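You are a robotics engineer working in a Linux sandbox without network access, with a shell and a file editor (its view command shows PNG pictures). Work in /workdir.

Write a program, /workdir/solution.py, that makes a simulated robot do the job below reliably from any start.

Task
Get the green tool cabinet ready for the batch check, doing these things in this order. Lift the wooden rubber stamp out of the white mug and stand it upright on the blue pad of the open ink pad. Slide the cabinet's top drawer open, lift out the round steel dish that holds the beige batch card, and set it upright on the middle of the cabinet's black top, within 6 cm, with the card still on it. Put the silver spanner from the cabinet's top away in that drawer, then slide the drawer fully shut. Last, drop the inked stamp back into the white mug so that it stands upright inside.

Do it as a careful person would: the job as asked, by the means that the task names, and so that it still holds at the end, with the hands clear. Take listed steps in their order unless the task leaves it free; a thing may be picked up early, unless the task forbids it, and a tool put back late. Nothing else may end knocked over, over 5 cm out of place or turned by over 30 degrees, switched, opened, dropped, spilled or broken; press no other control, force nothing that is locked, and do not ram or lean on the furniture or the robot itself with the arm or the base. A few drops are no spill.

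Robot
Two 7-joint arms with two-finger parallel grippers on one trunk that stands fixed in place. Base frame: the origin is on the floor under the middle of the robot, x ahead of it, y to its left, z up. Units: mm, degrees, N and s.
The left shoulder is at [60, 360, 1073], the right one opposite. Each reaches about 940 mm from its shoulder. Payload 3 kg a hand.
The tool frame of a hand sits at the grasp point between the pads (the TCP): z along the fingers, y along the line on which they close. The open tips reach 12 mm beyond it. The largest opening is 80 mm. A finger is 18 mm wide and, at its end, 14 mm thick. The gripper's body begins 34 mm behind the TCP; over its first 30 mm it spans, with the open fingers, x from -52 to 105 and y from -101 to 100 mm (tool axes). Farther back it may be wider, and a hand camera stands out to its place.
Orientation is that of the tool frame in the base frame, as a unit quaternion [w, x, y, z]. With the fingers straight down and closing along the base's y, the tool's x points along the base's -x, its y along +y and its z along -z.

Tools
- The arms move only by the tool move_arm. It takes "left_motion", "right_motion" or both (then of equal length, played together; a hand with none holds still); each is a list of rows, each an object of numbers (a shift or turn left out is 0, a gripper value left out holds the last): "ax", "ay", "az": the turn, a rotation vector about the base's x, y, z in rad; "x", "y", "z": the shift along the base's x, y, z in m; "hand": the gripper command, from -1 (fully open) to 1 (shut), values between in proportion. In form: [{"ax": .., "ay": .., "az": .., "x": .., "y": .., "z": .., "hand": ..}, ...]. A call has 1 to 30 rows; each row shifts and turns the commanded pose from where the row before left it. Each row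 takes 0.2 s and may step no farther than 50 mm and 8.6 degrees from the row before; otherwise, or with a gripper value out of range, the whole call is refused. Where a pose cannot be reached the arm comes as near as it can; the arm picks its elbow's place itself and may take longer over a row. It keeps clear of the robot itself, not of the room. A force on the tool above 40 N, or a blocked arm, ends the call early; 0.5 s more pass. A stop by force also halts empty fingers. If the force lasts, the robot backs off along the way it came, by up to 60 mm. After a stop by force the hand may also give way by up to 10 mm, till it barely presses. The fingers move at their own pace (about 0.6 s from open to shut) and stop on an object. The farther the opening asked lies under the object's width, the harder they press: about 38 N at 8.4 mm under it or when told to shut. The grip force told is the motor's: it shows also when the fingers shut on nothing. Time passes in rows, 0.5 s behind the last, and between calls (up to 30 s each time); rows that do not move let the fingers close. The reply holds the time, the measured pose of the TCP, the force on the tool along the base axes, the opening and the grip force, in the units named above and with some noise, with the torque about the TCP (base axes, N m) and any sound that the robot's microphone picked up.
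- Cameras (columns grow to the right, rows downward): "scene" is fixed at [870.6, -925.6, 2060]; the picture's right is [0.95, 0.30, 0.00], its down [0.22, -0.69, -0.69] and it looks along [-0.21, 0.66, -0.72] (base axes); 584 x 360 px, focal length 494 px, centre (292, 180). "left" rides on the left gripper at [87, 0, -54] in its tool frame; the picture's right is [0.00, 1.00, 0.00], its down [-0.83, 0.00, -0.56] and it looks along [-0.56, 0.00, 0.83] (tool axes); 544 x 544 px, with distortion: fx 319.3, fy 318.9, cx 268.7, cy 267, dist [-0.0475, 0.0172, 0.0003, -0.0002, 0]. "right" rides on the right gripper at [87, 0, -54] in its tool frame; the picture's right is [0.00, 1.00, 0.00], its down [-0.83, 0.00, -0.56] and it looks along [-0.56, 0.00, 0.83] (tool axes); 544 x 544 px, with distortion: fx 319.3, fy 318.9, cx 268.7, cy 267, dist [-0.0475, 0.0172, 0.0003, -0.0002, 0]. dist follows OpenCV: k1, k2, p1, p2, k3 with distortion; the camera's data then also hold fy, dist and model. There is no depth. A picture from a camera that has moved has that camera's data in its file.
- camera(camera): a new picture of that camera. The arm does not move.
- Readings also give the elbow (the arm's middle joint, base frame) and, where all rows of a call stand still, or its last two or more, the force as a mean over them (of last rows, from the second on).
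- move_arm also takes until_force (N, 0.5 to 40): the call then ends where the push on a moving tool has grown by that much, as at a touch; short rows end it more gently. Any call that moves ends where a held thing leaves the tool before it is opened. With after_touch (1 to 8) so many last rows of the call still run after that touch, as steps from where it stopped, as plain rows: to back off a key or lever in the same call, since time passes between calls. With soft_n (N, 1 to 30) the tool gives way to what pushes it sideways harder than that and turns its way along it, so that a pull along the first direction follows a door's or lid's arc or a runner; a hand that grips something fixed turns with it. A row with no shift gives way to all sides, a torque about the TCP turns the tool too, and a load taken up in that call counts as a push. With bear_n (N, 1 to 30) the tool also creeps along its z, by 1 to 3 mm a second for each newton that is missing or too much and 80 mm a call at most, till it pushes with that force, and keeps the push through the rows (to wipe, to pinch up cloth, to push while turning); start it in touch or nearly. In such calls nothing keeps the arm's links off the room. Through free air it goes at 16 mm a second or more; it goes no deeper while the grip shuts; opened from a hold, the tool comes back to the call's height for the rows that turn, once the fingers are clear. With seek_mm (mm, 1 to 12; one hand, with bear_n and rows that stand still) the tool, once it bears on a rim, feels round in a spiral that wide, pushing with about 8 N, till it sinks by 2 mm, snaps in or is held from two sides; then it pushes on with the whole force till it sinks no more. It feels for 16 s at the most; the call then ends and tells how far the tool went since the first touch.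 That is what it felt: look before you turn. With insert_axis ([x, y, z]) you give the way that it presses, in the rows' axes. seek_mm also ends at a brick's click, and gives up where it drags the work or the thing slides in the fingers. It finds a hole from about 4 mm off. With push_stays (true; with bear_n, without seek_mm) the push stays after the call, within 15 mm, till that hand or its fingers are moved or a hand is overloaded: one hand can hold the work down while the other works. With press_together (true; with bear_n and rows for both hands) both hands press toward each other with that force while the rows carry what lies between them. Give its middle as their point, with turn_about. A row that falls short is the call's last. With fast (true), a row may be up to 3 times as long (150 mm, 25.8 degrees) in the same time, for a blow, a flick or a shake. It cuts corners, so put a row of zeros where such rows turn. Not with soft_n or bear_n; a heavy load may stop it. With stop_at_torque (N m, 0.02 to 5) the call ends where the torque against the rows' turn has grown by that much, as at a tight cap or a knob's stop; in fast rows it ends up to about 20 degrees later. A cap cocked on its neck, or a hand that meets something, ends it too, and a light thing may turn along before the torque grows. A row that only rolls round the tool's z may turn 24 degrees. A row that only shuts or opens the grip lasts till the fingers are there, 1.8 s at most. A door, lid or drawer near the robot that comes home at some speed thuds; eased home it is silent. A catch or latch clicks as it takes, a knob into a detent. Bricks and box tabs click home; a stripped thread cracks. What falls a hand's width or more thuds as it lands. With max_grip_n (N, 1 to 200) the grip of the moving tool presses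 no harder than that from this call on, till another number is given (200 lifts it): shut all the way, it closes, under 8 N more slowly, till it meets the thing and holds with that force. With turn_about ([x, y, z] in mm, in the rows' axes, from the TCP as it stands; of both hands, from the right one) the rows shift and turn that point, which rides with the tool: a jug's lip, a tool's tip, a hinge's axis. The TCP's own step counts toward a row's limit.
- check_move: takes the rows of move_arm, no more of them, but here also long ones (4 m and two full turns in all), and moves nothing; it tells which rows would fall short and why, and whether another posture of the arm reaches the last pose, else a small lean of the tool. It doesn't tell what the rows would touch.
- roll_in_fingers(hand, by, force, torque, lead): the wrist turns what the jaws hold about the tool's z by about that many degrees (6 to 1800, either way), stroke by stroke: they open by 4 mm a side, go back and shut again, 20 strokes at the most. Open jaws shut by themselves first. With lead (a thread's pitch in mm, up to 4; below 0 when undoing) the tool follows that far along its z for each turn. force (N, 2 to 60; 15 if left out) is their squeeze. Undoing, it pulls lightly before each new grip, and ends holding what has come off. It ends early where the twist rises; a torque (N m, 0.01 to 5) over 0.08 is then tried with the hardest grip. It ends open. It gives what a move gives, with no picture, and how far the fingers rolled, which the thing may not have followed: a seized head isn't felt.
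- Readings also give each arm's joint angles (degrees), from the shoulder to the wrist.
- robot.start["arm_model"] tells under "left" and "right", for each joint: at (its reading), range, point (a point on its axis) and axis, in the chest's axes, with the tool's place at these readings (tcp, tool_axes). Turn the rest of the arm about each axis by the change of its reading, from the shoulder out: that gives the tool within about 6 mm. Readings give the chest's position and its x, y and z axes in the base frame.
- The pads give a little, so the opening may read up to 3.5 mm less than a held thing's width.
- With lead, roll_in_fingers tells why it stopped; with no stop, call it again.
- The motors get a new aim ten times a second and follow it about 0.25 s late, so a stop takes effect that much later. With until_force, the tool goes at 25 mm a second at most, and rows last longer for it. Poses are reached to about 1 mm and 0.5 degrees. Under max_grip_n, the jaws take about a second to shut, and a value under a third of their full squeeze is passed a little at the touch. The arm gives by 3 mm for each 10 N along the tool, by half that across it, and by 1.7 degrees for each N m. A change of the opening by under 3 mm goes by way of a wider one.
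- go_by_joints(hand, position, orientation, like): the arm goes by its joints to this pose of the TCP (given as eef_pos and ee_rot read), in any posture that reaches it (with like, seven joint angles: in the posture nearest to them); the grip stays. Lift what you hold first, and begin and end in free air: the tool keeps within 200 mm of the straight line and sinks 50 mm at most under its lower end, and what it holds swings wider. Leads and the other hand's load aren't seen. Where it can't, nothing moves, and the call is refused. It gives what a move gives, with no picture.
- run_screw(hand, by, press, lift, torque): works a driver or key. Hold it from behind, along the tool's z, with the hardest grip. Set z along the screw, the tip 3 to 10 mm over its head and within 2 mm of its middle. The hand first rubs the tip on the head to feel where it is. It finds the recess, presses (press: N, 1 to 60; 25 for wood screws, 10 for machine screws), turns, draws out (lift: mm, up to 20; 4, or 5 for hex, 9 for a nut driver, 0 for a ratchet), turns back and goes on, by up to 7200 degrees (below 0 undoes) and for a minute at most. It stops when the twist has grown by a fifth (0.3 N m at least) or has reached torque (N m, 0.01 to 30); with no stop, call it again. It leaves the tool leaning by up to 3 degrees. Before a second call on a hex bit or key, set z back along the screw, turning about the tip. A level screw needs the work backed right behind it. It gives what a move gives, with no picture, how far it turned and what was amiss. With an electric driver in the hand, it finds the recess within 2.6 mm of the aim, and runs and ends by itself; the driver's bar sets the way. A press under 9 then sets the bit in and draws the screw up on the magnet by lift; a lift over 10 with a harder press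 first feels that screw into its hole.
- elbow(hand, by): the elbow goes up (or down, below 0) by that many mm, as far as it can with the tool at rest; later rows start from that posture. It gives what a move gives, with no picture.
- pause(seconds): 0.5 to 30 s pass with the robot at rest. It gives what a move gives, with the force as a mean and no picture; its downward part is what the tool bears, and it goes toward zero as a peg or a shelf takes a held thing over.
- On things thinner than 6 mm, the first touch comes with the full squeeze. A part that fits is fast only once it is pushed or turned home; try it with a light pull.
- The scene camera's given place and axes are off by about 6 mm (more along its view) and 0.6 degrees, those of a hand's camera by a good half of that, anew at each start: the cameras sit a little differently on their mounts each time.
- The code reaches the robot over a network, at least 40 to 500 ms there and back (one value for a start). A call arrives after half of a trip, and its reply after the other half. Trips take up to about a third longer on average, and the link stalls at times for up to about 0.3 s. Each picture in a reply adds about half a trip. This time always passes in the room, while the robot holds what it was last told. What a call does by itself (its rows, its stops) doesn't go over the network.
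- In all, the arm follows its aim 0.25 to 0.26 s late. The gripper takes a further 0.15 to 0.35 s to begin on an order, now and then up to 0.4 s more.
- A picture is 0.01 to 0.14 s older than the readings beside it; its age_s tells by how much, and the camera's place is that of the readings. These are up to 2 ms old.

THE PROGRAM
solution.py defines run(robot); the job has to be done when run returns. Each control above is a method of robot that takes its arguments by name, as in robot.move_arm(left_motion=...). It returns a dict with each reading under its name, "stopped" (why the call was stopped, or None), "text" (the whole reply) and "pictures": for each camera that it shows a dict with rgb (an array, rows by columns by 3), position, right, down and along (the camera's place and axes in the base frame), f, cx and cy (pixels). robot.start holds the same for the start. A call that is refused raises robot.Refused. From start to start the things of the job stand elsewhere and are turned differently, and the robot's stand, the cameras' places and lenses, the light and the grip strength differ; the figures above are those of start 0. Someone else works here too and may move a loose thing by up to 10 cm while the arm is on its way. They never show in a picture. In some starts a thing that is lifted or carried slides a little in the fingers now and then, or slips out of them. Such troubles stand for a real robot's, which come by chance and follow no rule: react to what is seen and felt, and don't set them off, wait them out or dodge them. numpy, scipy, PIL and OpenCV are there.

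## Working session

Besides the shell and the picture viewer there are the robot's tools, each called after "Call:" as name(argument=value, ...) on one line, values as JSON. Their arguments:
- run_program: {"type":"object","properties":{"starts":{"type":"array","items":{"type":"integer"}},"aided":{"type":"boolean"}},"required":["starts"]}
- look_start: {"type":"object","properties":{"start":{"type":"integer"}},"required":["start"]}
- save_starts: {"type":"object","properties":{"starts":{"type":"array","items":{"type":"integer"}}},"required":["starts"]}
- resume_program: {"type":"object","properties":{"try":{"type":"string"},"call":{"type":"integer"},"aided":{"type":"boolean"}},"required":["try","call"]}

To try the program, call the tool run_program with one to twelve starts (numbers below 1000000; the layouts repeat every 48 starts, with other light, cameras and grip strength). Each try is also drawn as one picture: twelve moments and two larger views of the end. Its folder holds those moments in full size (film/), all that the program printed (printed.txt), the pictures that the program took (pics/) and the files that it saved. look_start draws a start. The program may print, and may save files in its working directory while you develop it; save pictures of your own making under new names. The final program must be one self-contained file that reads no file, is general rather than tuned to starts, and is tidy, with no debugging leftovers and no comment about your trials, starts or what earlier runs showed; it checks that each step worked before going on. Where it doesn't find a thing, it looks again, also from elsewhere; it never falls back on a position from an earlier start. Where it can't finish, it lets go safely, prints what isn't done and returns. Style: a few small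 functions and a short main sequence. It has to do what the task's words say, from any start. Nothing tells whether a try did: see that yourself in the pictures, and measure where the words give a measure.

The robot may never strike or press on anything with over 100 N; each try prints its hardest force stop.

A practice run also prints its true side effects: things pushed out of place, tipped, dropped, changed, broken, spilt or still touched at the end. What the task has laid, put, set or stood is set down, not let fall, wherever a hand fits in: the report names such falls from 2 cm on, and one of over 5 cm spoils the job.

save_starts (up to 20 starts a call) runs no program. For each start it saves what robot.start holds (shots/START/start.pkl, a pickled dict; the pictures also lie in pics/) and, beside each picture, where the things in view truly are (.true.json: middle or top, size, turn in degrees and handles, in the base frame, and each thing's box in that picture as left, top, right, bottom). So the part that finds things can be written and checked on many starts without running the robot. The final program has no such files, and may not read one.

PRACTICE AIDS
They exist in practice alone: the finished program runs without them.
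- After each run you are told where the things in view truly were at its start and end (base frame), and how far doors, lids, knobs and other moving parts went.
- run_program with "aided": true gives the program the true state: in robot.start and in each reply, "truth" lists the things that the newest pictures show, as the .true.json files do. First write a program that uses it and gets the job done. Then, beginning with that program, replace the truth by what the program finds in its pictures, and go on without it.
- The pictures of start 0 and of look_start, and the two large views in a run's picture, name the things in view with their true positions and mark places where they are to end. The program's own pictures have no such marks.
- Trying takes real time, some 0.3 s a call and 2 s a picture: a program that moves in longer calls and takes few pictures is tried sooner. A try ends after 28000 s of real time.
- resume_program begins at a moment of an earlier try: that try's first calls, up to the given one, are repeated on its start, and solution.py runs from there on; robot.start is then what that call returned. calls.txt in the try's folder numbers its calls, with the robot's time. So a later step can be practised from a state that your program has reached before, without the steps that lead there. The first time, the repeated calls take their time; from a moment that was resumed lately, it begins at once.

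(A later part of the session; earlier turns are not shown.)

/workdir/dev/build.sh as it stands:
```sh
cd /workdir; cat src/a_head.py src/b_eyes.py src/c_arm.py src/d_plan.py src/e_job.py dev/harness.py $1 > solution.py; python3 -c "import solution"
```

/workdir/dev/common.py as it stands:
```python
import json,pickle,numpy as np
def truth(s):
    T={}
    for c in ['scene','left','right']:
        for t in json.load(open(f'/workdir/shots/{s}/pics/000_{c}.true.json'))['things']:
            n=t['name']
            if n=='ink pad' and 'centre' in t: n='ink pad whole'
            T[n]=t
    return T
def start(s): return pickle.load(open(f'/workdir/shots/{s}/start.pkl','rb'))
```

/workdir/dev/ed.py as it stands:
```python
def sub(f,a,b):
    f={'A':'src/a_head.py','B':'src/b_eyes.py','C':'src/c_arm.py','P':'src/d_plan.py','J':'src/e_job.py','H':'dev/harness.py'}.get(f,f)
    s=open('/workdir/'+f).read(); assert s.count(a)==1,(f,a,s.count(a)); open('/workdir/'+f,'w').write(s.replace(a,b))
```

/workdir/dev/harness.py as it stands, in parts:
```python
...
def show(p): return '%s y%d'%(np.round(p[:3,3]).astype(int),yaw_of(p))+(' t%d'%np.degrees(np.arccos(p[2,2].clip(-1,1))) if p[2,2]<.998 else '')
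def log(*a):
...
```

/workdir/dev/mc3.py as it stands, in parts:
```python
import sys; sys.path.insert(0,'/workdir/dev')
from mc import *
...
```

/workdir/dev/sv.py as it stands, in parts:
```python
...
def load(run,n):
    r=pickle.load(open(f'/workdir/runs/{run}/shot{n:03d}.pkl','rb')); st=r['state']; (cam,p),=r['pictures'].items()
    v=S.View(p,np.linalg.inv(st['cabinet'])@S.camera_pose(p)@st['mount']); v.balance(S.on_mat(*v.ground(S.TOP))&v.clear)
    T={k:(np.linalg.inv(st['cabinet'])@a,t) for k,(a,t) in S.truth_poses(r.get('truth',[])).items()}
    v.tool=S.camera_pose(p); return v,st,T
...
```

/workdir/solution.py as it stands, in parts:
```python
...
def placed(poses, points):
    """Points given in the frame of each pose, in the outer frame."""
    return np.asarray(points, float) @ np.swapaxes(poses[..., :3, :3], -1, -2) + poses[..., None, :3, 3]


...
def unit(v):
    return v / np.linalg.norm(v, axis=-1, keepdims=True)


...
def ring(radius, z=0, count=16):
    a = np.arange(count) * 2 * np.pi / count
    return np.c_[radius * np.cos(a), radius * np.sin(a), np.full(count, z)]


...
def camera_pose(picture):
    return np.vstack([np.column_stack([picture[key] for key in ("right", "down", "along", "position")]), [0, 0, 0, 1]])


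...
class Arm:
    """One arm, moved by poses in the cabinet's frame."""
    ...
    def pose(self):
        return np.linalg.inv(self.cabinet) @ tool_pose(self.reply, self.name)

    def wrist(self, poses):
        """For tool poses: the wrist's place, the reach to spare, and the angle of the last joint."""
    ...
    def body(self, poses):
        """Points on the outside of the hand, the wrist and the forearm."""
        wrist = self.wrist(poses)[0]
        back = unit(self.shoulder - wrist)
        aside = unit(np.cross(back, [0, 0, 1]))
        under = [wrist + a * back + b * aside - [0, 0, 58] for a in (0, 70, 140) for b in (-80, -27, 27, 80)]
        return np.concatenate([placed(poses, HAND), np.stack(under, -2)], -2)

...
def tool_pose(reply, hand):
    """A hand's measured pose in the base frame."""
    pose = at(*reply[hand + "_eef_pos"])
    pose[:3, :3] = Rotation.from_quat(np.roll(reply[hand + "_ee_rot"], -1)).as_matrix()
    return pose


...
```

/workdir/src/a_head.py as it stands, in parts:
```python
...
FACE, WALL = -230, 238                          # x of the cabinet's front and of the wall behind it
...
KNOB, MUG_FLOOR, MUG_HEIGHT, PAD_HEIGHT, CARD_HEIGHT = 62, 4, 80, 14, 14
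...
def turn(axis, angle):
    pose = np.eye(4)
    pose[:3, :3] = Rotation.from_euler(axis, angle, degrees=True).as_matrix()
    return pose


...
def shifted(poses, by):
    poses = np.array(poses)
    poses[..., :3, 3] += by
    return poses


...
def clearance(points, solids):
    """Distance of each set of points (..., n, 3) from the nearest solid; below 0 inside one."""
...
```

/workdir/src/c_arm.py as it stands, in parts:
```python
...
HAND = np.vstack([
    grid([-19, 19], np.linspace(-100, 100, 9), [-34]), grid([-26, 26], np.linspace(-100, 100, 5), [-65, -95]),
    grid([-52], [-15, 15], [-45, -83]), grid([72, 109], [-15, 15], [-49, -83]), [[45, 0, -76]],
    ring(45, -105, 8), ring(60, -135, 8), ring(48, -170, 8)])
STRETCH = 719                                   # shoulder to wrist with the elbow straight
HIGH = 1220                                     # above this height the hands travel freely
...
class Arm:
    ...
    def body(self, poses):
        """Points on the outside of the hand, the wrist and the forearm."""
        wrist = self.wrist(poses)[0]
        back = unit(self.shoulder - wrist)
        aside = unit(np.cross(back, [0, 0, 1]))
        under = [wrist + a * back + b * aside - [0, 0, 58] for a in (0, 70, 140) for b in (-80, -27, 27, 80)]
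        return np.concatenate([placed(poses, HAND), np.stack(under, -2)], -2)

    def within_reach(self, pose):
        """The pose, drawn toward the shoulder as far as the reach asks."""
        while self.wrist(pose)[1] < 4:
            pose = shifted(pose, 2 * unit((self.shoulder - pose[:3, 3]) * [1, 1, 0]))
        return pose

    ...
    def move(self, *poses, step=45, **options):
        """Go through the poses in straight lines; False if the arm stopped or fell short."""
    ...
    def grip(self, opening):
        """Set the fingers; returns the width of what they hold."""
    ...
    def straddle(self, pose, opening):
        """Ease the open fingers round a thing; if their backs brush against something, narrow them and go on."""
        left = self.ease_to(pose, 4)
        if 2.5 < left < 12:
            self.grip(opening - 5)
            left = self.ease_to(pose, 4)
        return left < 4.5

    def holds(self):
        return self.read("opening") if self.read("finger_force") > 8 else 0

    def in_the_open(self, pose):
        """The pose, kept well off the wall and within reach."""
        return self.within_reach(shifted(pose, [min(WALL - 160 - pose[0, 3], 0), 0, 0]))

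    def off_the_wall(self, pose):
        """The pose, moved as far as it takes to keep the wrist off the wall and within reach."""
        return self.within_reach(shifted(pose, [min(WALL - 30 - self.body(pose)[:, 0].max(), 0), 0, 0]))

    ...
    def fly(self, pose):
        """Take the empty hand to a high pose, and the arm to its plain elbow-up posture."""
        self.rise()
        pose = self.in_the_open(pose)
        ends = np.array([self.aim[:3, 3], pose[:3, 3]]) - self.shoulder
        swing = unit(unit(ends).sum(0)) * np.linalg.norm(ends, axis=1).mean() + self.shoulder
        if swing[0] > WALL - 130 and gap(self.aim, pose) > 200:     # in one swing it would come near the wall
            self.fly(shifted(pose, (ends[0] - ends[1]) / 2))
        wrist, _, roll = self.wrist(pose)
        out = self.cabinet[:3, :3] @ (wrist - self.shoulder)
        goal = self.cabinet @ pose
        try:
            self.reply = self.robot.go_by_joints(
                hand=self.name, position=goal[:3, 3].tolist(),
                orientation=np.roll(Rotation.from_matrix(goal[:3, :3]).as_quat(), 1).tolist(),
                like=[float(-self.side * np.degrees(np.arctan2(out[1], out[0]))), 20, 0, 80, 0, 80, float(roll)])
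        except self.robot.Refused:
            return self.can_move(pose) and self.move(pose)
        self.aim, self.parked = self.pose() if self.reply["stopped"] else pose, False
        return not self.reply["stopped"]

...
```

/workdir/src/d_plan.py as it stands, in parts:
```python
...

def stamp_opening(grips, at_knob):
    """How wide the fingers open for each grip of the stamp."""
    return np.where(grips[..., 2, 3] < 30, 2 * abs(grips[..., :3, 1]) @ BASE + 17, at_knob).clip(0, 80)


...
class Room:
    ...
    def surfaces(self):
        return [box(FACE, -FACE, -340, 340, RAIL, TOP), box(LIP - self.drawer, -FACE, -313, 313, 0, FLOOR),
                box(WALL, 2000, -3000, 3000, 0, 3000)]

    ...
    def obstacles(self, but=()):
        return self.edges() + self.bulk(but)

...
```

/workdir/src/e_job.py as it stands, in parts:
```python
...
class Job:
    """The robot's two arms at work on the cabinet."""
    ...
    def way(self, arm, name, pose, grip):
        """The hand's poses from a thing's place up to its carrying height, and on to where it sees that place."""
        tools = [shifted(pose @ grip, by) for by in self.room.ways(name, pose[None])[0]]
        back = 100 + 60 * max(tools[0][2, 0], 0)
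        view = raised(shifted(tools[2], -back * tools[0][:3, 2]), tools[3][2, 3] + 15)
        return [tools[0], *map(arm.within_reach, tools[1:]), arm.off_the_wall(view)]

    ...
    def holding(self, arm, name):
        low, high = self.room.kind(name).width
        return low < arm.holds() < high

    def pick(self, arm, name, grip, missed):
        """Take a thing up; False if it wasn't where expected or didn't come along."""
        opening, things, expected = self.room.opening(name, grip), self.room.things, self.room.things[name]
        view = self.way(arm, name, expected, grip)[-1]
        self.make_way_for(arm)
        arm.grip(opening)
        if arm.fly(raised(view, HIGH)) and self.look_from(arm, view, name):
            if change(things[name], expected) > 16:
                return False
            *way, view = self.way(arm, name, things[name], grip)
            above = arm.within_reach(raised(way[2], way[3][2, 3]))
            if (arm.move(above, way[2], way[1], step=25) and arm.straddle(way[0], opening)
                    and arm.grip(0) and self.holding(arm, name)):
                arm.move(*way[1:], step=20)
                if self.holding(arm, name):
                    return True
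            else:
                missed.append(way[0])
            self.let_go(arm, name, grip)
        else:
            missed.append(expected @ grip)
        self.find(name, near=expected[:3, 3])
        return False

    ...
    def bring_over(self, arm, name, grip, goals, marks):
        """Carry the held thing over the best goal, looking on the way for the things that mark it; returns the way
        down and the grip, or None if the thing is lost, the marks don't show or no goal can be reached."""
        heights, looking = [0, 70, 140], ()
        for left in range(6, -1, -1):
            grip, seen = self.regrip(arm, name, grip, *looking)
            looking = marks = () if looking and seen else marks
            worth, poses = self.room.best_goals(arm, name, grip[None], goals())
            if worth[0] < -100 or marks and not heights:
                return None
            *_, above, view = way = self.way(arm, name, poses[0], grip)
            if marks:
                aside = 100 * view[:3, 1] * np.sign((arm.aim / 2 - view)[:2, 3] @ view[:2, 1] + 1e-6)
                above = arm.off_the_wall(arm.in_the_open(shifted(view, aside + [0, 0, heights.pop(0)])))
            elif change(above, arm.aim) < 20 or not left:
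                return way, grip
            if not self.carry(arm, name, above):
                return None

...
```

```bash
cd /workdir && for s in 21 11 40 42 2 13 25 20; do echo "== $s"; grep -E "^(plan|shove|early)|passed its|left the tool|thud|held stamp.*(WRONG|! 0\.[0-5])" runs/048_start$s/log.txt | sed -e 's/q \[[^]]*\]//' -e 's/; the commanded.*//' -e 's/(the readings.*//' | cut -c1-150 | grep -v "^early [-0-3][.0-9]*$" ; done | head -330
```

```text
== 21
#14 29.3 R move 8  [-135.4   28.9 1120.3] F [ 0  0 -1] w 0.0  stopped in row 8 (right hand): the held thing left the tool
plan DROP pad [113 166 974] y23
plan LIES [-132  -92  960] y-19 true [-130  -93  960] y-20
plan DROP wall [ 19  52 960] y0
plan LIES [-29 -18 976] y161 t89 true [-25 -16 976] y164 t90
plan stamp -177.2 left False T
plan relay stamp 5.5 right T
plan stamp -3.0 right False knob
   held stamp! 0.70 [-154  -91 1098] y-165 t75 err [-11.7  10.4 -16.1] WRONG true [-142 -101 1114] y152 t90 tilt 89
   held stamp! 0.87 [   2  -56 1057] y-170 t17 err [11.7 22.4 -7.7] WRONG true [  -9  -78 1064] y110 t32 tilt 32
plan stamp -218.6 right False L
plan relay stamp 13.7 right knob
plan stamp 24.7 right False knob
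plan DROP pad [ 66 146 974] y32
plan LIES [141 211 976] y61 t89 true [148 208 976] y-116 t90
plan stamp -inf None False None
== 11
plan DROP pad [133 271 974] y151
plan LIES [130 215 991] y49 t103 true [131 218 990] y52 t100
plan stamp -311.4 left False L
plan relay stamp -66.4 left L
plan stamp -311.5 left False L
plan relay stamp -66.5 left L
plan stamp -inf None False None
== 40
plan DROP pad [203  63 974] y-17
plan LIES [ 38   2 995] y29 t108 true [ 42   0 993] y-160 t106
plan stamp 6.8 right False knob
plan relay stamp 26.8 left T
#39 88.4 L move 2  [  14.5  237.3 1123.5] F [ 0 -1  1] w 33.8  the left wrist leant on something, up to 33 N stopped in row 2 (left hand): the force o
plan stamp 26.9 left False knob
plan stamp 27.2 left False knob
#56 119.3 L move 9  [   5.1  268.1 1059.5] F [-2 -1  1] w 0.0  stopped in row 8 (left hand): the held thing left the tool
plan stamp 28.1 left False knob
plan stamp 27.2 left False knob
plan DROP wall [  85 -106  960] y0
plan LIES [-110 -155  976] y-8 t89 true [-101 -157  976] y169 t90
plan stamp -171.9 right False T
plan relay stamp 26.8 right T
plan stamp 24.8 right True knob
plan DROP pad [193  99 974] y22
plan LIES [ 24   9 976] y16 t89 true [ 26   6 976] y18 t90
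plan stamp -180.5 right False T
plan relay stamp 22.2 left L
   held stamp! 0.95 [  22    4 1117] y17 t90 err [-4.3 -1.6  4.6] WRONG true [  26    5 1112] y15 t87 tilt 89
plan stamp 24.9 left False knob
   held stamp! 0.47 [  -2  200 1118] y143 t92 err [ 0.5 -0.8  3.4] true [  -3  201 1115] y148 t90 tilt 89
#190 407.9 L move 24  [ -90.4    7.  1118.6] F [ 0 -1  0] w 0.1  stopped in row 24 (left hand): the held thing left the tool
#194 414.5 L go_b 0  [ 178.5  324.2 1301.6] F [0 0 0] w 37.1  stopped (left hand): the force on the tool passed its limit at 40 N 
plan stamp 6.5 left False knob
plan relay stamp 26.8 left knob
plan stamp 27.2 left False knob
plan DROP mug [  44 -265  960] y-46
plan LIES [-155 -130  960] y47 true [-154 -128  960] y-124
plan stamp 30.8 right True knob
plan DROP pad [104  56 974] y-151
plan LIES [-10 -19 976] y-76 t89 true [ -4 -23 976] y103 t90
plan stamp 17.7 right False knob
   held stamp! 0.77 [  -9  -21 1104] y-57 t79 err [ -4.2   1.2 -10.5] WRONG true [  -5  -22 1114] y103 t90 tilt 89
== 42
#17 28.9 R move 1  [ -55.4   97.4 1118.9] F [0 0 0] w 50.0  heard: thud
plan DROP pad [174 215 974] y14
plan LIES [ 16 320 995] y96 t108 true [ 18 320 993] y-92 t106
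plan stamp -165.5 left False T
plan relay stamp 27.6 left knob
plan stamp 27.2 left False knob
plan DROP wall [ 90  85 960] y0
plan LIES [117  88 976] y-56 t89 true [123  89 976] y-57 t90
plan stamp 17.7 right False knob
   held stamp! 0.76 [ 105   87 1106] y-42 t83 err [-1.1  2.3 -6.4] WRONG true [ 106   85 1112] y-56 t87 tilt 89
   held stamp! 0.66 [-115  203 1050] y-122 t4 err [ 1.7 -2.  -5.4] WRONG true [-117  205 1055] y61 t7 tilt 6
#104 201.6 L move 1  [ -34.9  238.3 1116.6] F [0 0 0] w 49.4  heard: thud
plan DROP pad [153 182 974] y-29
plan LIES [ 48 177 976] y22 t89 true [ 47 179 983] y20 t92
plan stamp -178.5 right False T
plan relay stamp -8.0 left knob
plan stamp -177.2 left False T
plan relay stamp 8.8 left T
plan stamp 21.9 left False knob
plan DROP mug [-147 -168  960] y-176
plan LIES [-276  -50  995] y-178 t108 true [-224  -44  993] y-11 t146
plan stamp 8.7 right False knob
plan stamp 30.8 left False knob
plan stamp 4.1 right False knob
plan relay stamp 26.8 left T
plan stamp 6.8 right False knob
plan relay stamp 26.8 left T
plan stamp 30.8 right False knob
plan stamp 5.1 right False knob
plan relay stamp 26.8 left T
plan stamp -164.0 right False T
plan relay stamp 26.8 left W
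plan stamp 6.2 right False knob
plan relay stamp 26.8 left T
plan stamp -164.0 right False W
plan relay stamp 26.8 left W
plan stamp 8.5 right False knob
plan stamp 30.8 left True knob
plan stamp 7.4 right False knob
plan relay stamp 26.8 left T
plan stamp -38.4 right False knob
plan relay stamp 26.8 left W
plan stamp 7.3 right False knob
plan relay stamp 26.8 left T
plan stamp -164.0 right False W
plan relay stamp 26.8 left W
plan stamp 6.2 right False knob
plan relay stamp 26.8 left T
plan stamp -164.0 right False W
plan relay stamp 26.8 left W
plan stamp 7.3 right False knob
plan relay stamp 26.8 left T
plan stamp -164.0 right False W
plan relay stamp 26.8 left W
plan stamp 6.2 right False knob
plan relay stamp 26.8 left T
== 2
plan DROP pad [ 76 246 974] y46
plan LIES [ 26 142 976] y-57 t89 true [ 28 142 976] y-58 t90
plan stamp 24.7 left False knob
plan DROP wall [ 26  -7 960] y0
plan LIES [ 75 166 976] y70 t89 true [ 73 168 976] y-110 t90
plan stamp -282.7 left False L
plan relay stamp -37.9 left L
plan stamp 21.3 left False knob
plan DROP pad [  4 220 974] y177
plan LIES [-79 286 976] y74 t89 true [-80 287 974] y-106 t84
plan stamp -177.6 left False T
plan relay stamp 12.4 left knob
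plan stamp 28.4 left False knob
   held stamp! 0.77 [-108  157 1107] y-75 t83 err [ 0.6  4.9 -8.2] WRONG true [-109  152 1115] y89 t90 tilt 89
   held stamp! 0.69 [  -1   28 1052] y110 err [ 7.6 -4.5 -5.2] WRONG true [  -8   33 1057] y-87 t8 tilt 7
plan DROP mug [-141 -130  960] y115
#174 342.9 L move 3  [-142.9 -131.9 1221. ] F [0 0 0] w 49.4  heard: thud, thud
== 13
#19 33.8 R move 1  [-126.8  144.3 1120.4] F [0 0 0] w 49.9  heard: thud
plan DROP pad [-11 231 974] y29
plan LIES [-129  142  960] y43 true [-127  142  960] y44
plan stamp 24.8 left True knob
plan DROP wall [ -8  79 960] y0
plan LIES [-11 -10 976] y-46 t89 true [ -6 -12 976] y134 t90
plan stamp 17.7 right False knob
   held stamp! 0.77 [ -18  -24 1106] y-61 t82 err [ 2.2 -4.  -9.5] WRONG true [ -20  -20 1115] y132 t90 tilt 89
   held stamp! 0.74 [ -67   56 1053] y116 t6 err [-3.7  4.  -1.2] WRONG true [ -64   52 1054] y-62 t5 tilt 8
plan DROP pad [-49 194 974] y-48
plan LIES [-178  277  976] y65 t89 true [-175  277  976] y65 t90
plan stamp 1.8 left False knob
plan relay stamp 20.1 left T
plan stamp 17.7 left False knob
plan DROP mug [ -18 -306  960] y-53
plan LIES [ -66 -243  964] y0 true [ -69 -239  964] y71
plan stamp -7.0 right True knob
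   held stamp! 0.93 [ -60   59 1054] y88 err [-6.8  0.1 -0.6] WRONG true [ -54   59 1054] y92 t7 tilt 6
plan DROP pad [-75 190 974] y-139
plan LIES [-16  65 995] y103 t108 true [-14  62 993] y-94 t106
plan stamp -174.8 left False T
plan relay stamp 7.5 left T
plan stamp 17.4 left False knob
== 25
#17 31.6 R move 1  [ -81.7   80.4 1118.4] F [0 0 0] w 49.9  heard: thud
plan DROP pad [ 75 158 974] y-83
plan LIES [-132   16  960] y-18 true [-132   14  960] y-20
plan stamp 30.8 right True knob
#51 94.3 R move 1  [  54.2   25.4 1119.8] F [0 0 0] w 49.8  heard: thud
plan DROP wall [ 54  25 960] y0
plan LIES [ 52  27 960] y-42 true [ 55  26 960] y-53
plan stamp 22.8 right True knob
plan DROP pad [ 62 225 974] y108
plan LIES [142 168 976] y157 t89 true [146 167 976] y158 t90
plan stamp -187.8 left False T
plan relay stamp -39.9 left T
   held stamp! 0.93 [ 135  169 1116] y159 t89 err [ 1.6 -3.6  3.7] WRONG true [ 133  173 1112] y158 t87 tilt 89
plan stamp 28.4 left False knob
   held stamp! 0.73 [-105  129 1107] y-108 t84 err [ 3.5  3.8 -5.3] WRONG true [-109  125 1112] y-120 t87 tilt 89
   held stamp! 0.70 [ -92   62 1053] y66 err [ 1.  -5.4 -2. ] WRONG true [ -93   68 1055] y65 t5 tilt 6
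plan DROP mug [-179 -194  960] y175
plan LIES [-209 -197  976] y58 t89 true [-207 -199  976] y62 t90
plan stamp -171.9 right False T
shove 18.20196533203125 right [-213.6 -158.   976.1] [ 0.7 -0.  -0.7] [ 29.3 -54.6   0. ]
plan stamp 10.0 right False knob
   held stamp! 0.63 [-166 -219 1108] y39 t86 err [ 4.9 10.5 -5.6] WRONG true [-171 -229 1114] y43 t90 tilt 90
   held stamp! 0.69 [-108  122 1054] y47 err [11.5  7.2 -5.1] WRONG true [-119  115 1059] y49 t8 tilt 9
plan DROP pad [ 78 197 974] y-24
plan LIES [ 44 215 974] y129 true [ 42 215 976] y-68
plan stamp 24.8 left True knob
== 20
plan DROP pad [115 151 974] y128
plan LIES [  6 243 960] y-131 true [  3 244 960] y-130
plan stamp 30.8 left True knob
#32 60.3 L move 18  [ -59.   103.3 1120.6] F [ 1  0 -1] w 0.0  heard: thud stopped in row 16 (left hand): the held thing left the tool
plan stamp 30.8 left True knob
plan DROP wall [ 66 110 960] y0
plan LIES [ 63 202 976] y-129 t89 true [ 66 201 979] y-129 t92
plan stamp 24.7 left False knob
plan DROP pad [ 81 158 974] y156
plan LIES [ 138  210 1009] y137 t108 true [155 210 993] y-40 t106
plan stamp -189.8 left False T
plan relay stamp 26.8 left W
plan stamp -209.8 left False T
plan relay stamp 23.3 left T
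plan stamp 26.0 left False knob
plan stamp 27.2 left False knob
#165 319.2 L move 1  [ -81.5  -10.9 1118.9] F [-1  0  1] w 49.9  heard: thud
plan DROP mug [  -1 -211  960] y-31
plan LIES [-54 -59 976] y21 t89 true [-47 -59 976] y20 t90
plan stamp -225.3 left False L
plan relay stamp 24.5 left L
plan stamp 28.4 left False knob
   held stamp! 0.77 [-108   62 1107] y-96 t84 err [-0.1 -2.5 -7.4] WRONG true [-108   64 1114] y-84 t90 tilt 89
plan DROP pad [109 106 974] y-113
plan LIES [135 166 998] y172 t110 true [133 165 994] y170 t108
plan stamp -40.5 left False knob
plan relay stamp 19.7 left T
plan stamp -1.5 left False knob
plan relay stamp 10.7 left knob
plan stamp -171.7 left False T
plan relay stamp 18.0 left T
plan stamp -170.0 left False T
plan relay stamp 20.5 left T
plan stamp -1.5 left False knob
plan relay stamp 10.0 left knob
plan stamp 24.9 left False knob
   held stamp! 0.52 [ -60  196 1113] y149 t90 err [ 3.  -2.3 -1.1] true [ -63  199 1114] y147 t90 tilt 89
   held stamp! 0.72 [ -90   -1 1054] y30 t9 err [-2.9 -3.8 -2.2] WRONG true [ -87    3 1057] y28 t9 tilt 9
```

```bash
cd /workdir && f=runs/048_start40/log.txt; n=$(grep -n "^#39 " $f | cut -d: -f1); sed -n "$((n-22)),$((n+14))p" $f | grep -v "see mug\|see pad\|see spanner" | cut -c1-260; echo ...; n=$(grep -n "^#194 " $f | cut -d: -f1); sed -n "$((n-16)),$((n+8))p" $f | grep -v "see mug\|see pad\|see spanner" | cut -c1-260; echo; grep -v "see mug\|see spanner" runs/048_start11/log.txt | tail -45 | cut -c1-200
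```

```text
#25 55.6 L go_b 0  [ -53.    67.2 1219.5] F [ 0 -1 -1] w 32.9 q [  29   20    4   84  -41   40 -148]
#26 56.9 L move 2  [ -53.5   69.1 1172.9] F [0 0 0] w 32.9 q [  29   21    2   89  -45   35 -142]
#27 camera left
   see stamp! 1.01 [ 40  -3 995] y29 t108 err [-2.1 -3.3  2.5] true [ 42   0 993] y-160 t106 tilt 108
#28 61.0 L move 11  [  25.    -7.5 1041.9] F [0 0 1] w 32.9 q [  26   48    0   65  -44   30 -145]
#29 63.7 L move 9 4 [  22.7  -10.2 1015.8] F [-1  0  0] w 32.9 q [  27   50   -1   65  -46   29 -142]
#30 65.1 L move 1  [  22.7  -10.2 1016.3] F [0 1 2] w 16.5 q [  27   50   -1   65  -46   29 -142]
#31 67.7 L move 9  [  24.8  -10.2 1154.9] F [0 0 0] w 16.5 q [  25   45    5   55  -38   42 -155]
#32 camera left
   held stamp! 0.80 [  37   -4 1133] y36 t106 err [-1.8 -0.8 -1.2] true [  38   -4 1135] y-157 t108 tilt 108
#33 75.7 L move 30  [  -0.   213.2 1154.9] F [ 0  1 -1] w 16.5 q [10 28 -4 73 47 99 40]
#34 camera left
   held stamp! 0.83 [  -4  197 1133] y-95 t107 err [-0.1 -0.8 -2.3] true [  -3  198 1135] y66 t111 tilt 110
#35 78.1 L move 3  [   0.4  215.6 1127.2] F [0 0 1] w 16.5 q [10 27 -4 78 45 95 37]
#36 84.2 L move 26 3 [   3.4  227.  1017. ] F [1 0 0] w 16.5 q [12 30 -6 88 46 86 28] stopped in row 24 (left hand): touch
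early -0.45031597693422043
#37 85.6 L move 1  [   3.4  227.  1017. ] F [0 0 0] w 33.8 q [12 30 -6 88 46 86 28]
#38 87.2 L move 4  [   3.1  226.7 1099.1] F [0 0 0] w 33.8 q [11 26 -5 83 46 93 34]
#39 88.4 L move 2  [  14.5  237.3 1123.5] F [ 0 -1  1] w 33.8 q [10 26 -6 80 45 96 35] the left wrist leant on something, up to 33 N stopped in row 2 (left hand): the force on the tool passed its limit at 40 N (the readings are from after the stop); the comman
      off [-25.5 -19.5 -48.7] lean 48
#40 89.5 L move 2  [  14.3  237.7 1125.6] F [0 0 0] w 33.8 q [10 26 -6 80 45 96 35] the left wrist leant on something, up to 32 N stopped in row 2 (left hand): the arm was blocked (hand on something outside); the commanded pose is now the measured one
      off [-30.4 -20.6 -66.6] lean 48
#41 90.7 L move 3  [  13.2  237.6 1152.9] F [1 1 0] w 33.8 q [ 9 25 -5 77 45 99 37] the left wrist leant on something, up to 40 N stopped in row 3 (left hand): the arm was blocked; the commanded pose is now the measured one
      off [ -1.1  -0.1 -67.1] lean 48
#42 93.0 L go_b 0  [-230.5  220.  1370.3] F [0 0 0] w 33.8 q [ 47  20  -3  47 -10 113  83]
#43 camera left
   see stamp! 0.78 [ 17 212 976] y-159 t89 err [ 15.3   1.5 -18.6] WRONG true [  1 210 995] y88 t108 tilt 108
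plan stamp 26.9 left False knob
#44 97.2 L move 1  [-230.2  220.1 1370.3] F [-1 -1  0] w 38.6 q [ 47  20  -3  47 -10 113  83]
#45 100.6 L go_b 0  [ -21.6  316.9 1219.9] F [-1  1  1] w 38.6 q [-16 -19  30 124  21  46 -22]
#46 101.8 L move 2  [ -24.1  317.4 1136.7] F [-1  0  1] w 38.6 q [-15 -16  32 133  22  33 -23]
...
#184 camera left
   see stamp! 1.03 [  0 211 976] y151 t89 err [ 1.2  0.7 -0. ] true [ -1 210 976] y151 t90 tilt 89
#185 394.0 L move 8  [  31.   265.4 1004.5] F [-1  0  1] w 38.6 q [ 30  14 -19 116  44  46 -93]
#186 396.6 L move 9 4 [ 31.  267.6 981.8] F [0 0 0] w 38.6 q [ 29  15 -18 117  46  44 -95]
#187 398.0 L move 1  [ 31.  267.7 981.9] F [0 0 0] w 29.9 q [ 29  15 -19 117  46  44 -95]
#188 400.6 L move 9  [  31.   257.3 1121.4] F [-1 -1  0] w 29.9 q [ 29   7 -20 108  34  57 -81]
#189 camera left
   held stamp! 0.47 [  -2  200 1118] y143 t92 err [ 0.5 -0.8  3.4] true [  -3  201 1115] y148 t90 tilt 89
#190 407.9 L move 24  [ -90.4    7.  1118.6] F [ 0 -1  0] w 0.1 q [  53   34  -29   87  -40    6 -119] stopped in row 24 (left hand): the held thing left the tool; the commanded pose is now the measured one
      off [1.7 3.3 1.1] lean 60
#191 409.3 L move 1  [ -90.2    7.3 1118.5] F [-1  0 -1] w 37.1 q [  53   34  -29   87  -40    6 -119]
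#192 410.4 L move 1  [ -90.2    7.3 1118.4] F [0 0 0] w 37.1 q [  53   34  -29   87  -40    6 -119]
#193 411.8 L move 3  [ -88.7    8.5 1220.8] F [0 0 0] w 37.1 q [  46   28  -18   82  -33   18 -133]
#194 414.5 L go_b 0  [ 178.5  324.2 1301.6] F [0 0 0] w 37.1 q [ 19   3 -14  92 -16  56 -69] stopped (left hand): the force on the tool passed its limit at 40 N (the readings are from after the stop); the commanded pose is now the measured one
#195 417.3 R go_b 0  [-320.9    6.3 1370.2] F [ 0 -1  0] w 36.0 q [ -6   0  16  76   5  97 -34]
#196 camera right
   see stamp! 0.82 [-92 121 995] y-29 t108 err [-5.1 -4.8  2.6] WRONG true [-87 126 993] y-24 t106 tilt 108
plan stamp 6.5 left False knob
plan relay stamp 26.8 left knob

#13 25.4 L move 1  [ -66.5 -141.2 1038.5] F [-1  0  0] w 32.5 q [ 55  53 -24  64  49  22 -36]
#14 26.9 L move 4 4 [ -67.3 -141.8 1036.2] F [0 1 1] w 32.4 q [ 55  53 -24  64  49  22 -36]
#15 28.2 L move 1  [ -67.5 -142.  1036. ] F [ 0 -1  3] w 29.2 q [ 55  53 -24  64  49  22 -36]
#16 30.2 L move 7  [ -67.  -142.2 1124.8] F [-1  0  0] w 29.2 q [ 55  49 -28  60  43  30 -28]
#17 34.6 L move 18  [ 131.6  271.7 1121.7] F [ 0  1 -1] w 29.2 q [ 32  59 -46  52  44  34  -7]
#18 check left hand would fall short: row 1 (row 1: the arm is stretched; short by 1.0 mm and 10.0 degrees; no clear posture reaches the las
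#19 36.0 L move 1  [ 131.4  271.  1121.5] F [ 0 -1  0] w 50.2 q [ 32  59 -46  52  44  34  -7]
plan DROP pad [133 271 974] y151
#20 37.4 L move 3  [  77.4  272.3 1220.8] F [-1  0  1] w 50.2 q [ 43  44 -53  66  40  36  -9]
#21 39.6 L go_b 0  [-177.9  288.3 1369.9] F [0 0 1] w 50.2 q [19  2 -6 75 -2 87 10]
#22 camera left
   see pad 0.49 [160 257 974] y168 err [ 0.8 -1.  -0. ]
   see stamp! 0.69 [130 215 991] y49 t103 err [-1.  -2.9  0.7] true [131 218 990] y52 t100 tilt 99
plan LIES [130 215 991] y49 t103 true [131 218 990] y52 t100
plan stamp -311.4 left False L
plan relay stamp -66.4 left L
#23 44.7 L move 1  [-177.5  288.3 1369.9] F [0 0 0] w 79.2 q [19  3 -6 75 -2 87 10]
#24 50.0 L go_b 0  [  40.4  207.4 1220.4] F [0 0 0] w 79.2 q [   0   31   21   71  -34   39 -180]
#25 51.0 L move 2  [  40.8  207.4 1148.2] F [1 0 0] w 79.2 q [   1   32   18   79  -39   30 -174]
#26 camera left
   see pad 0.72 [158 260 974] y167 err [-1.7  2.1 -0. ]
   see stamp! 0.88 [131 220 976] y52 t89 err [  0.7   2.4 -14.2] WRONG true [131 218 990] y52 t100 tilt 99
plan stamp -311.5 left False L
plan relay stamp -66.5 left L
#27 55.8 L move 1  [  40.7  207.5 1148.3] F [0 0 0] w 79.2 q [   1   32   18   79  -39   31 -174]
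#28 56.8 L move 2  [  39.8  207.7 1220.6] F [ 0  0 -1] w 79.2 q [   0   31   22   72  -34   39 -180]
#29 58.7 L go_b 0  [  37.1  259.4 1220.1] F [ 1 -1  1] w 79.2 q [ -29   34   51   81  -27   28 -180]
#30 59.9 L move 2  [  37.8  257.6 1134.6] F [0 0 0] w 79.2 q [ -28   37   46   88  -32   18 -176]
#31 camera left
   see pad 0.75 [157 260 974] y167 err [-2.2  1.9 -0. ]
   see stamp! 0.91 [131 219 976] y51 t89 err [  0.5   1.4 -14.2] WRONG true [131 218 990] y52 t100 tilt 99
#32 63.6 L move 11  [ 137.5  214.  1004.8] F [ 0  0 -1] w 79.2 q [  -7   69   38   48  -34   23 -184]
#33 66.1 L move 9 4 [137.6 214.  988.9] F [0 0 2] w 79.2 q [  -6   70   38   48  -34   22 -184] stopped in row 9 (left hand): touch
#34 67.9 L move 1  [137.4 214.  988.9] F [0 0 1] w 73.8 q [  -6   70   38   48  -34   22 -184]
#35 69.6 L move 5 4 [138.1 214.1 988.9] F [0 0 1] w 73.8 q [  -6   70   38   47  -34   23 -184] stopped in row 5 (left hand): touch
#36 71.0 L move 1  [137.1 214.  989. ] F [1 0 1] w 76.9 q [  -6   70   38   48  -34   23 -184]
#37 72.6 L move 5  [ 137.1  213.1 1100.8] F [ 0 -1  0] w 76.9 q [  -5   64   41   41  -32   34 -186]
#38 74.0 L move 3  [  77.5  214.7 1219.8] F [1 0 0] w 76.9 q [ -15   44   45   62  -29   35 -180]
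#39 79.3 L go_b 0  [-187.1  245.9 1370.2] F [0 0 0] w 76.9 q [10  2  8 76 -4 86 13]
#40 camera left
   see pad 0.50 [160 258 974] y169 err [ 0.2 -0.8 -0. ]
   see stamp! 0.80 [139 216 976] y47 t89 err [  8.6  -1.8 -14.2] WRONG true [131 218 990] y52 t100 tilt 99
plan stamp -inf None False None
#41 82.9 L go_b 0  [-322.3  615.9 1349.7] F [ 0 -1  0] w 76.9 q [-26  -9   1  87   0 102   0]
cpu 13.681086864
```

```bash
cd /workdir && python - <<'E'
import pickle,sys; sys.path.insert(0,'dev')
from solution import *
r=pickle.load(open('runs/048_start40/shot034.pkl','rb')); C=r['state']['cabinet']
class R: start=r
a=Arm(R,'left',C); p=a.pose(); print('shoulder',a.shoulder)
for t in ([14.5,237.3,1123.5],[13.2,237.6,1152.9]):
    p[:3,3]=t; print('z',p[:3,2],'wrist',a.wrist(p)[0],'body max x',a.body(p)[:,0].max(),'crown',placed(p,ring(44,-289))[:,0].max(),placed(p,ring(48,-207))[:,0].max())
print(r['left_elbow'], placed(np.linalg.inv(C),[r['left_elbow']]))
import common; m=common.start(40)['arm_model']['left']; print(m)
E
```

```text
Traceback (most recent call last):
  File "<stdin>", line 5, in <module>
  File "/workdir/solution.py", line 522, in __init__
    self.cabinet, self.aim = np.eye(4), tool_pose(robot.start, name)
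                                        ~~~~~~~~~^^^^^^^^^^^^^^^^^^^
  File "/workdir/solution.py", line 681, in tool_pose
    pose = at(*reply[hand + "_eef_pos"])
               ~~~~~^^^^^^^^^^^^^^^^^^^
KeyError: 'left_eef_pos'
```

View /workdir/runs/048_start40/film.png

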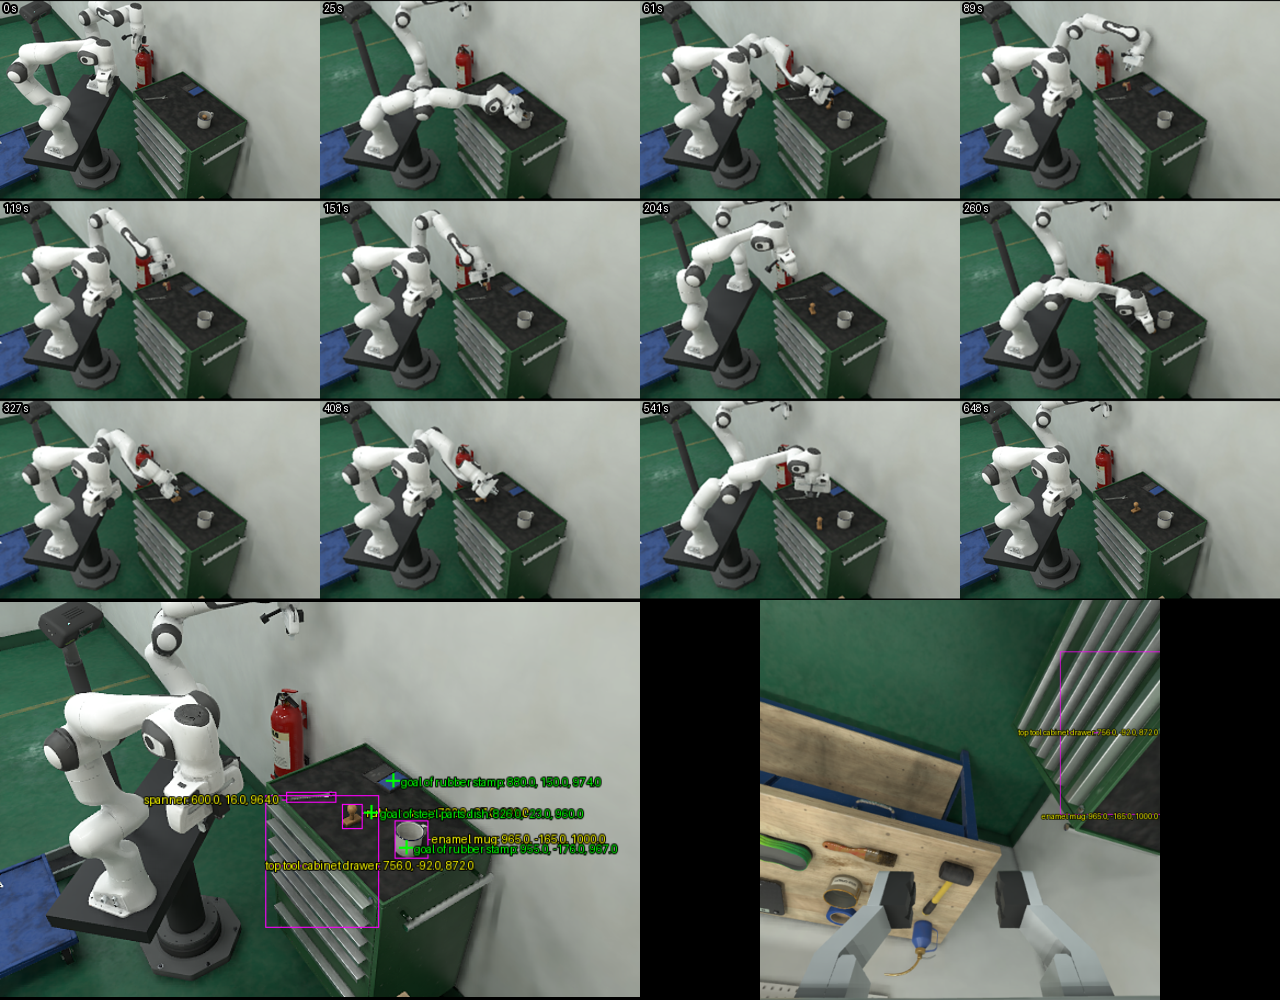

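```bash
cd /workdir && python - <<'E'
import pickle,sys; sys.path.insert(0,'dev')
from solution import *
import common
r=pickle.load(open('runs/048_start40/shot034.pkl','rb')); C=r['state']['cabinet']
s0=common.start(40)
class R: start=s0
a=Arm(R,'left',C); t=np.linalg.inv(camera_pose(s0['pictures']['left']))@tool_pose(s0,'left')
p=np.linalg.inv(C)@camera_pose(r['pictures']['left'])@t; print('shoulder',a.shoulder,p[:3,3])
for t in ([14.5,237.3,1123.5],[13.2,237.6,1152.9]):
    p[:3,3]=t; w=a.wrist(p)[0]; print('z',p[:3,2]*10,'wrist',w,'body max x',a.body(p)[:,0].max(),'crown',placed(p,ring(44,-289))[:,0].max(),placed(p,ring(48,-207))[:,0].max())
    ax=unit(np.cross(p[:3,2],w-p[:3,3])); print('axis6',ax*10)
E
```

```text
shoulder [-274.6  812.1 1073. ] [  -0.7  213.7 1154.4]
z [-7.3 -2.2 -6.5] wrist [ 136.2  366.3 1261.9] body max x 194.99957087982546 crown 254.38011939946327 197.66209061932406
axis6 [ 6.1  2.4 -7.6]
z [-7.3 -2.2 -6.5] wrist [ 136.8  367.3 1288.9] body max x 195.55374103570733 crown 253.08011939946326 196.36209061932405
axis6 [ 6.2  2.  -7.6]
```

```bash
cd /workdir && python - <<'E'
import sys; sys.path.insert(0,'/workdir/dev')
from ed import sub
sub('C','''STRETCH = 719 ''','''CROWN = ring(44, -280, 8)                       # the far end of the wrist
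STRETCH = 719 ''')
sub('C','''[placed(poses, HAND), np.stack(under, -2)]''','''[placed(poses, HAND), placed(poses, CROWN), np.stack(under, -2)]''')
sub('C','''        return self.within_reach(shifted(pose, [min(WALL - 160 - pose[0, 3], 0), 0, 0]))''','''        return self.off_the_wall(shifted(pose, [min(WALL - 160 - pose[0, 3], 0), 0, 0]))''')
sub('J','''arm.off_the_wall(arm.in_the_open(shifted(view, aside + [0, 0, heights.pop(0)])))''','''arm.in_the_open(shifted(view, aside + [0, 0, heights.pop(0)]))''')
sub('C','''np.linalg.norm(ends, axis=1).mean() + self.shoulder''','''np.linalg.norm(ends, axis=1).max() + self.shoulder''')
sub('C','''        """Ease the open fingers round a thing; if their backs brush against something, narrow them and go on."""''','''        """Ease the open fingers round a thing; if their backs brush against something, narrow them and go on.
        Returns the way left."""''')
sub('C','''        return left < 4.5
''','''        return left
''')
sub('J','''            if (arm.move(above, way[2], way[1], step=25) and arm.straddle(way[0], opening)
''','''            leeway = 10 if name == "stamp" and at_block(grip) else 4.5
            if (arm.move(above, way[2], way[1], step=25) and arm.straddle(way[0], opening) < leeway
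''')
sub('P','''def stamp_opening(grips, at_knob):''','''def at_block(grips):
    return grips[..., 2, 3] < KNOB / 2


def stamp_opening(grips, at_knob):''')
sub('P','''np.where(grips[..., 2, 3] < 30, 2''','''np.where(at_block(grips), 2''')
E
cat > dev/slips.py <<'E'

# ---- dev: in the real job, let the stamp fall now and then
import os
_rng=np.random.default_rng(int.from_bytes(os.urandom(4),'little')); LEFT={'ink':2,'back':2}
def _drop(job,arm,p):
    ph='back' if 'dish' in job.room.things else 'ink'
    if LEFT[ph] and arm.holds()>10 and _rng.uniform()<p and not job.room.fallen('stamp'):
        LEFT[ph]-=1
        tilt=turn('z',_rng.uniform(0,360)); tilt=tilt@turn('x',14)@tilt.T; t=arm.aim.copy(); t[:3,:3]=tilt[:3,:3]@t[:3,:3]
        if arm.wrist(t)[1]>2 and clearance(arm.body(t),job.room.obstacles(['stamp'])+job.room.surfaces())>5: arm.move(t)
        arm.grip(50); arm.grip(0); log('plan DROP',show(arm.aim))
_carry=Job.carry
def _c(self,arm,name,goal):
    if name=='stamp': _drop(self,arm,.2)
    if not self.holding(arm,name): return False
    _carry(self,arm,name,goal)
    if name=='stamp': _drop(self,arm,.3)
    return self.holding(arm,name)
Job.carry=_c
E
sh dev/build.sh dev/slips.py
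```

```text
(no output)
```

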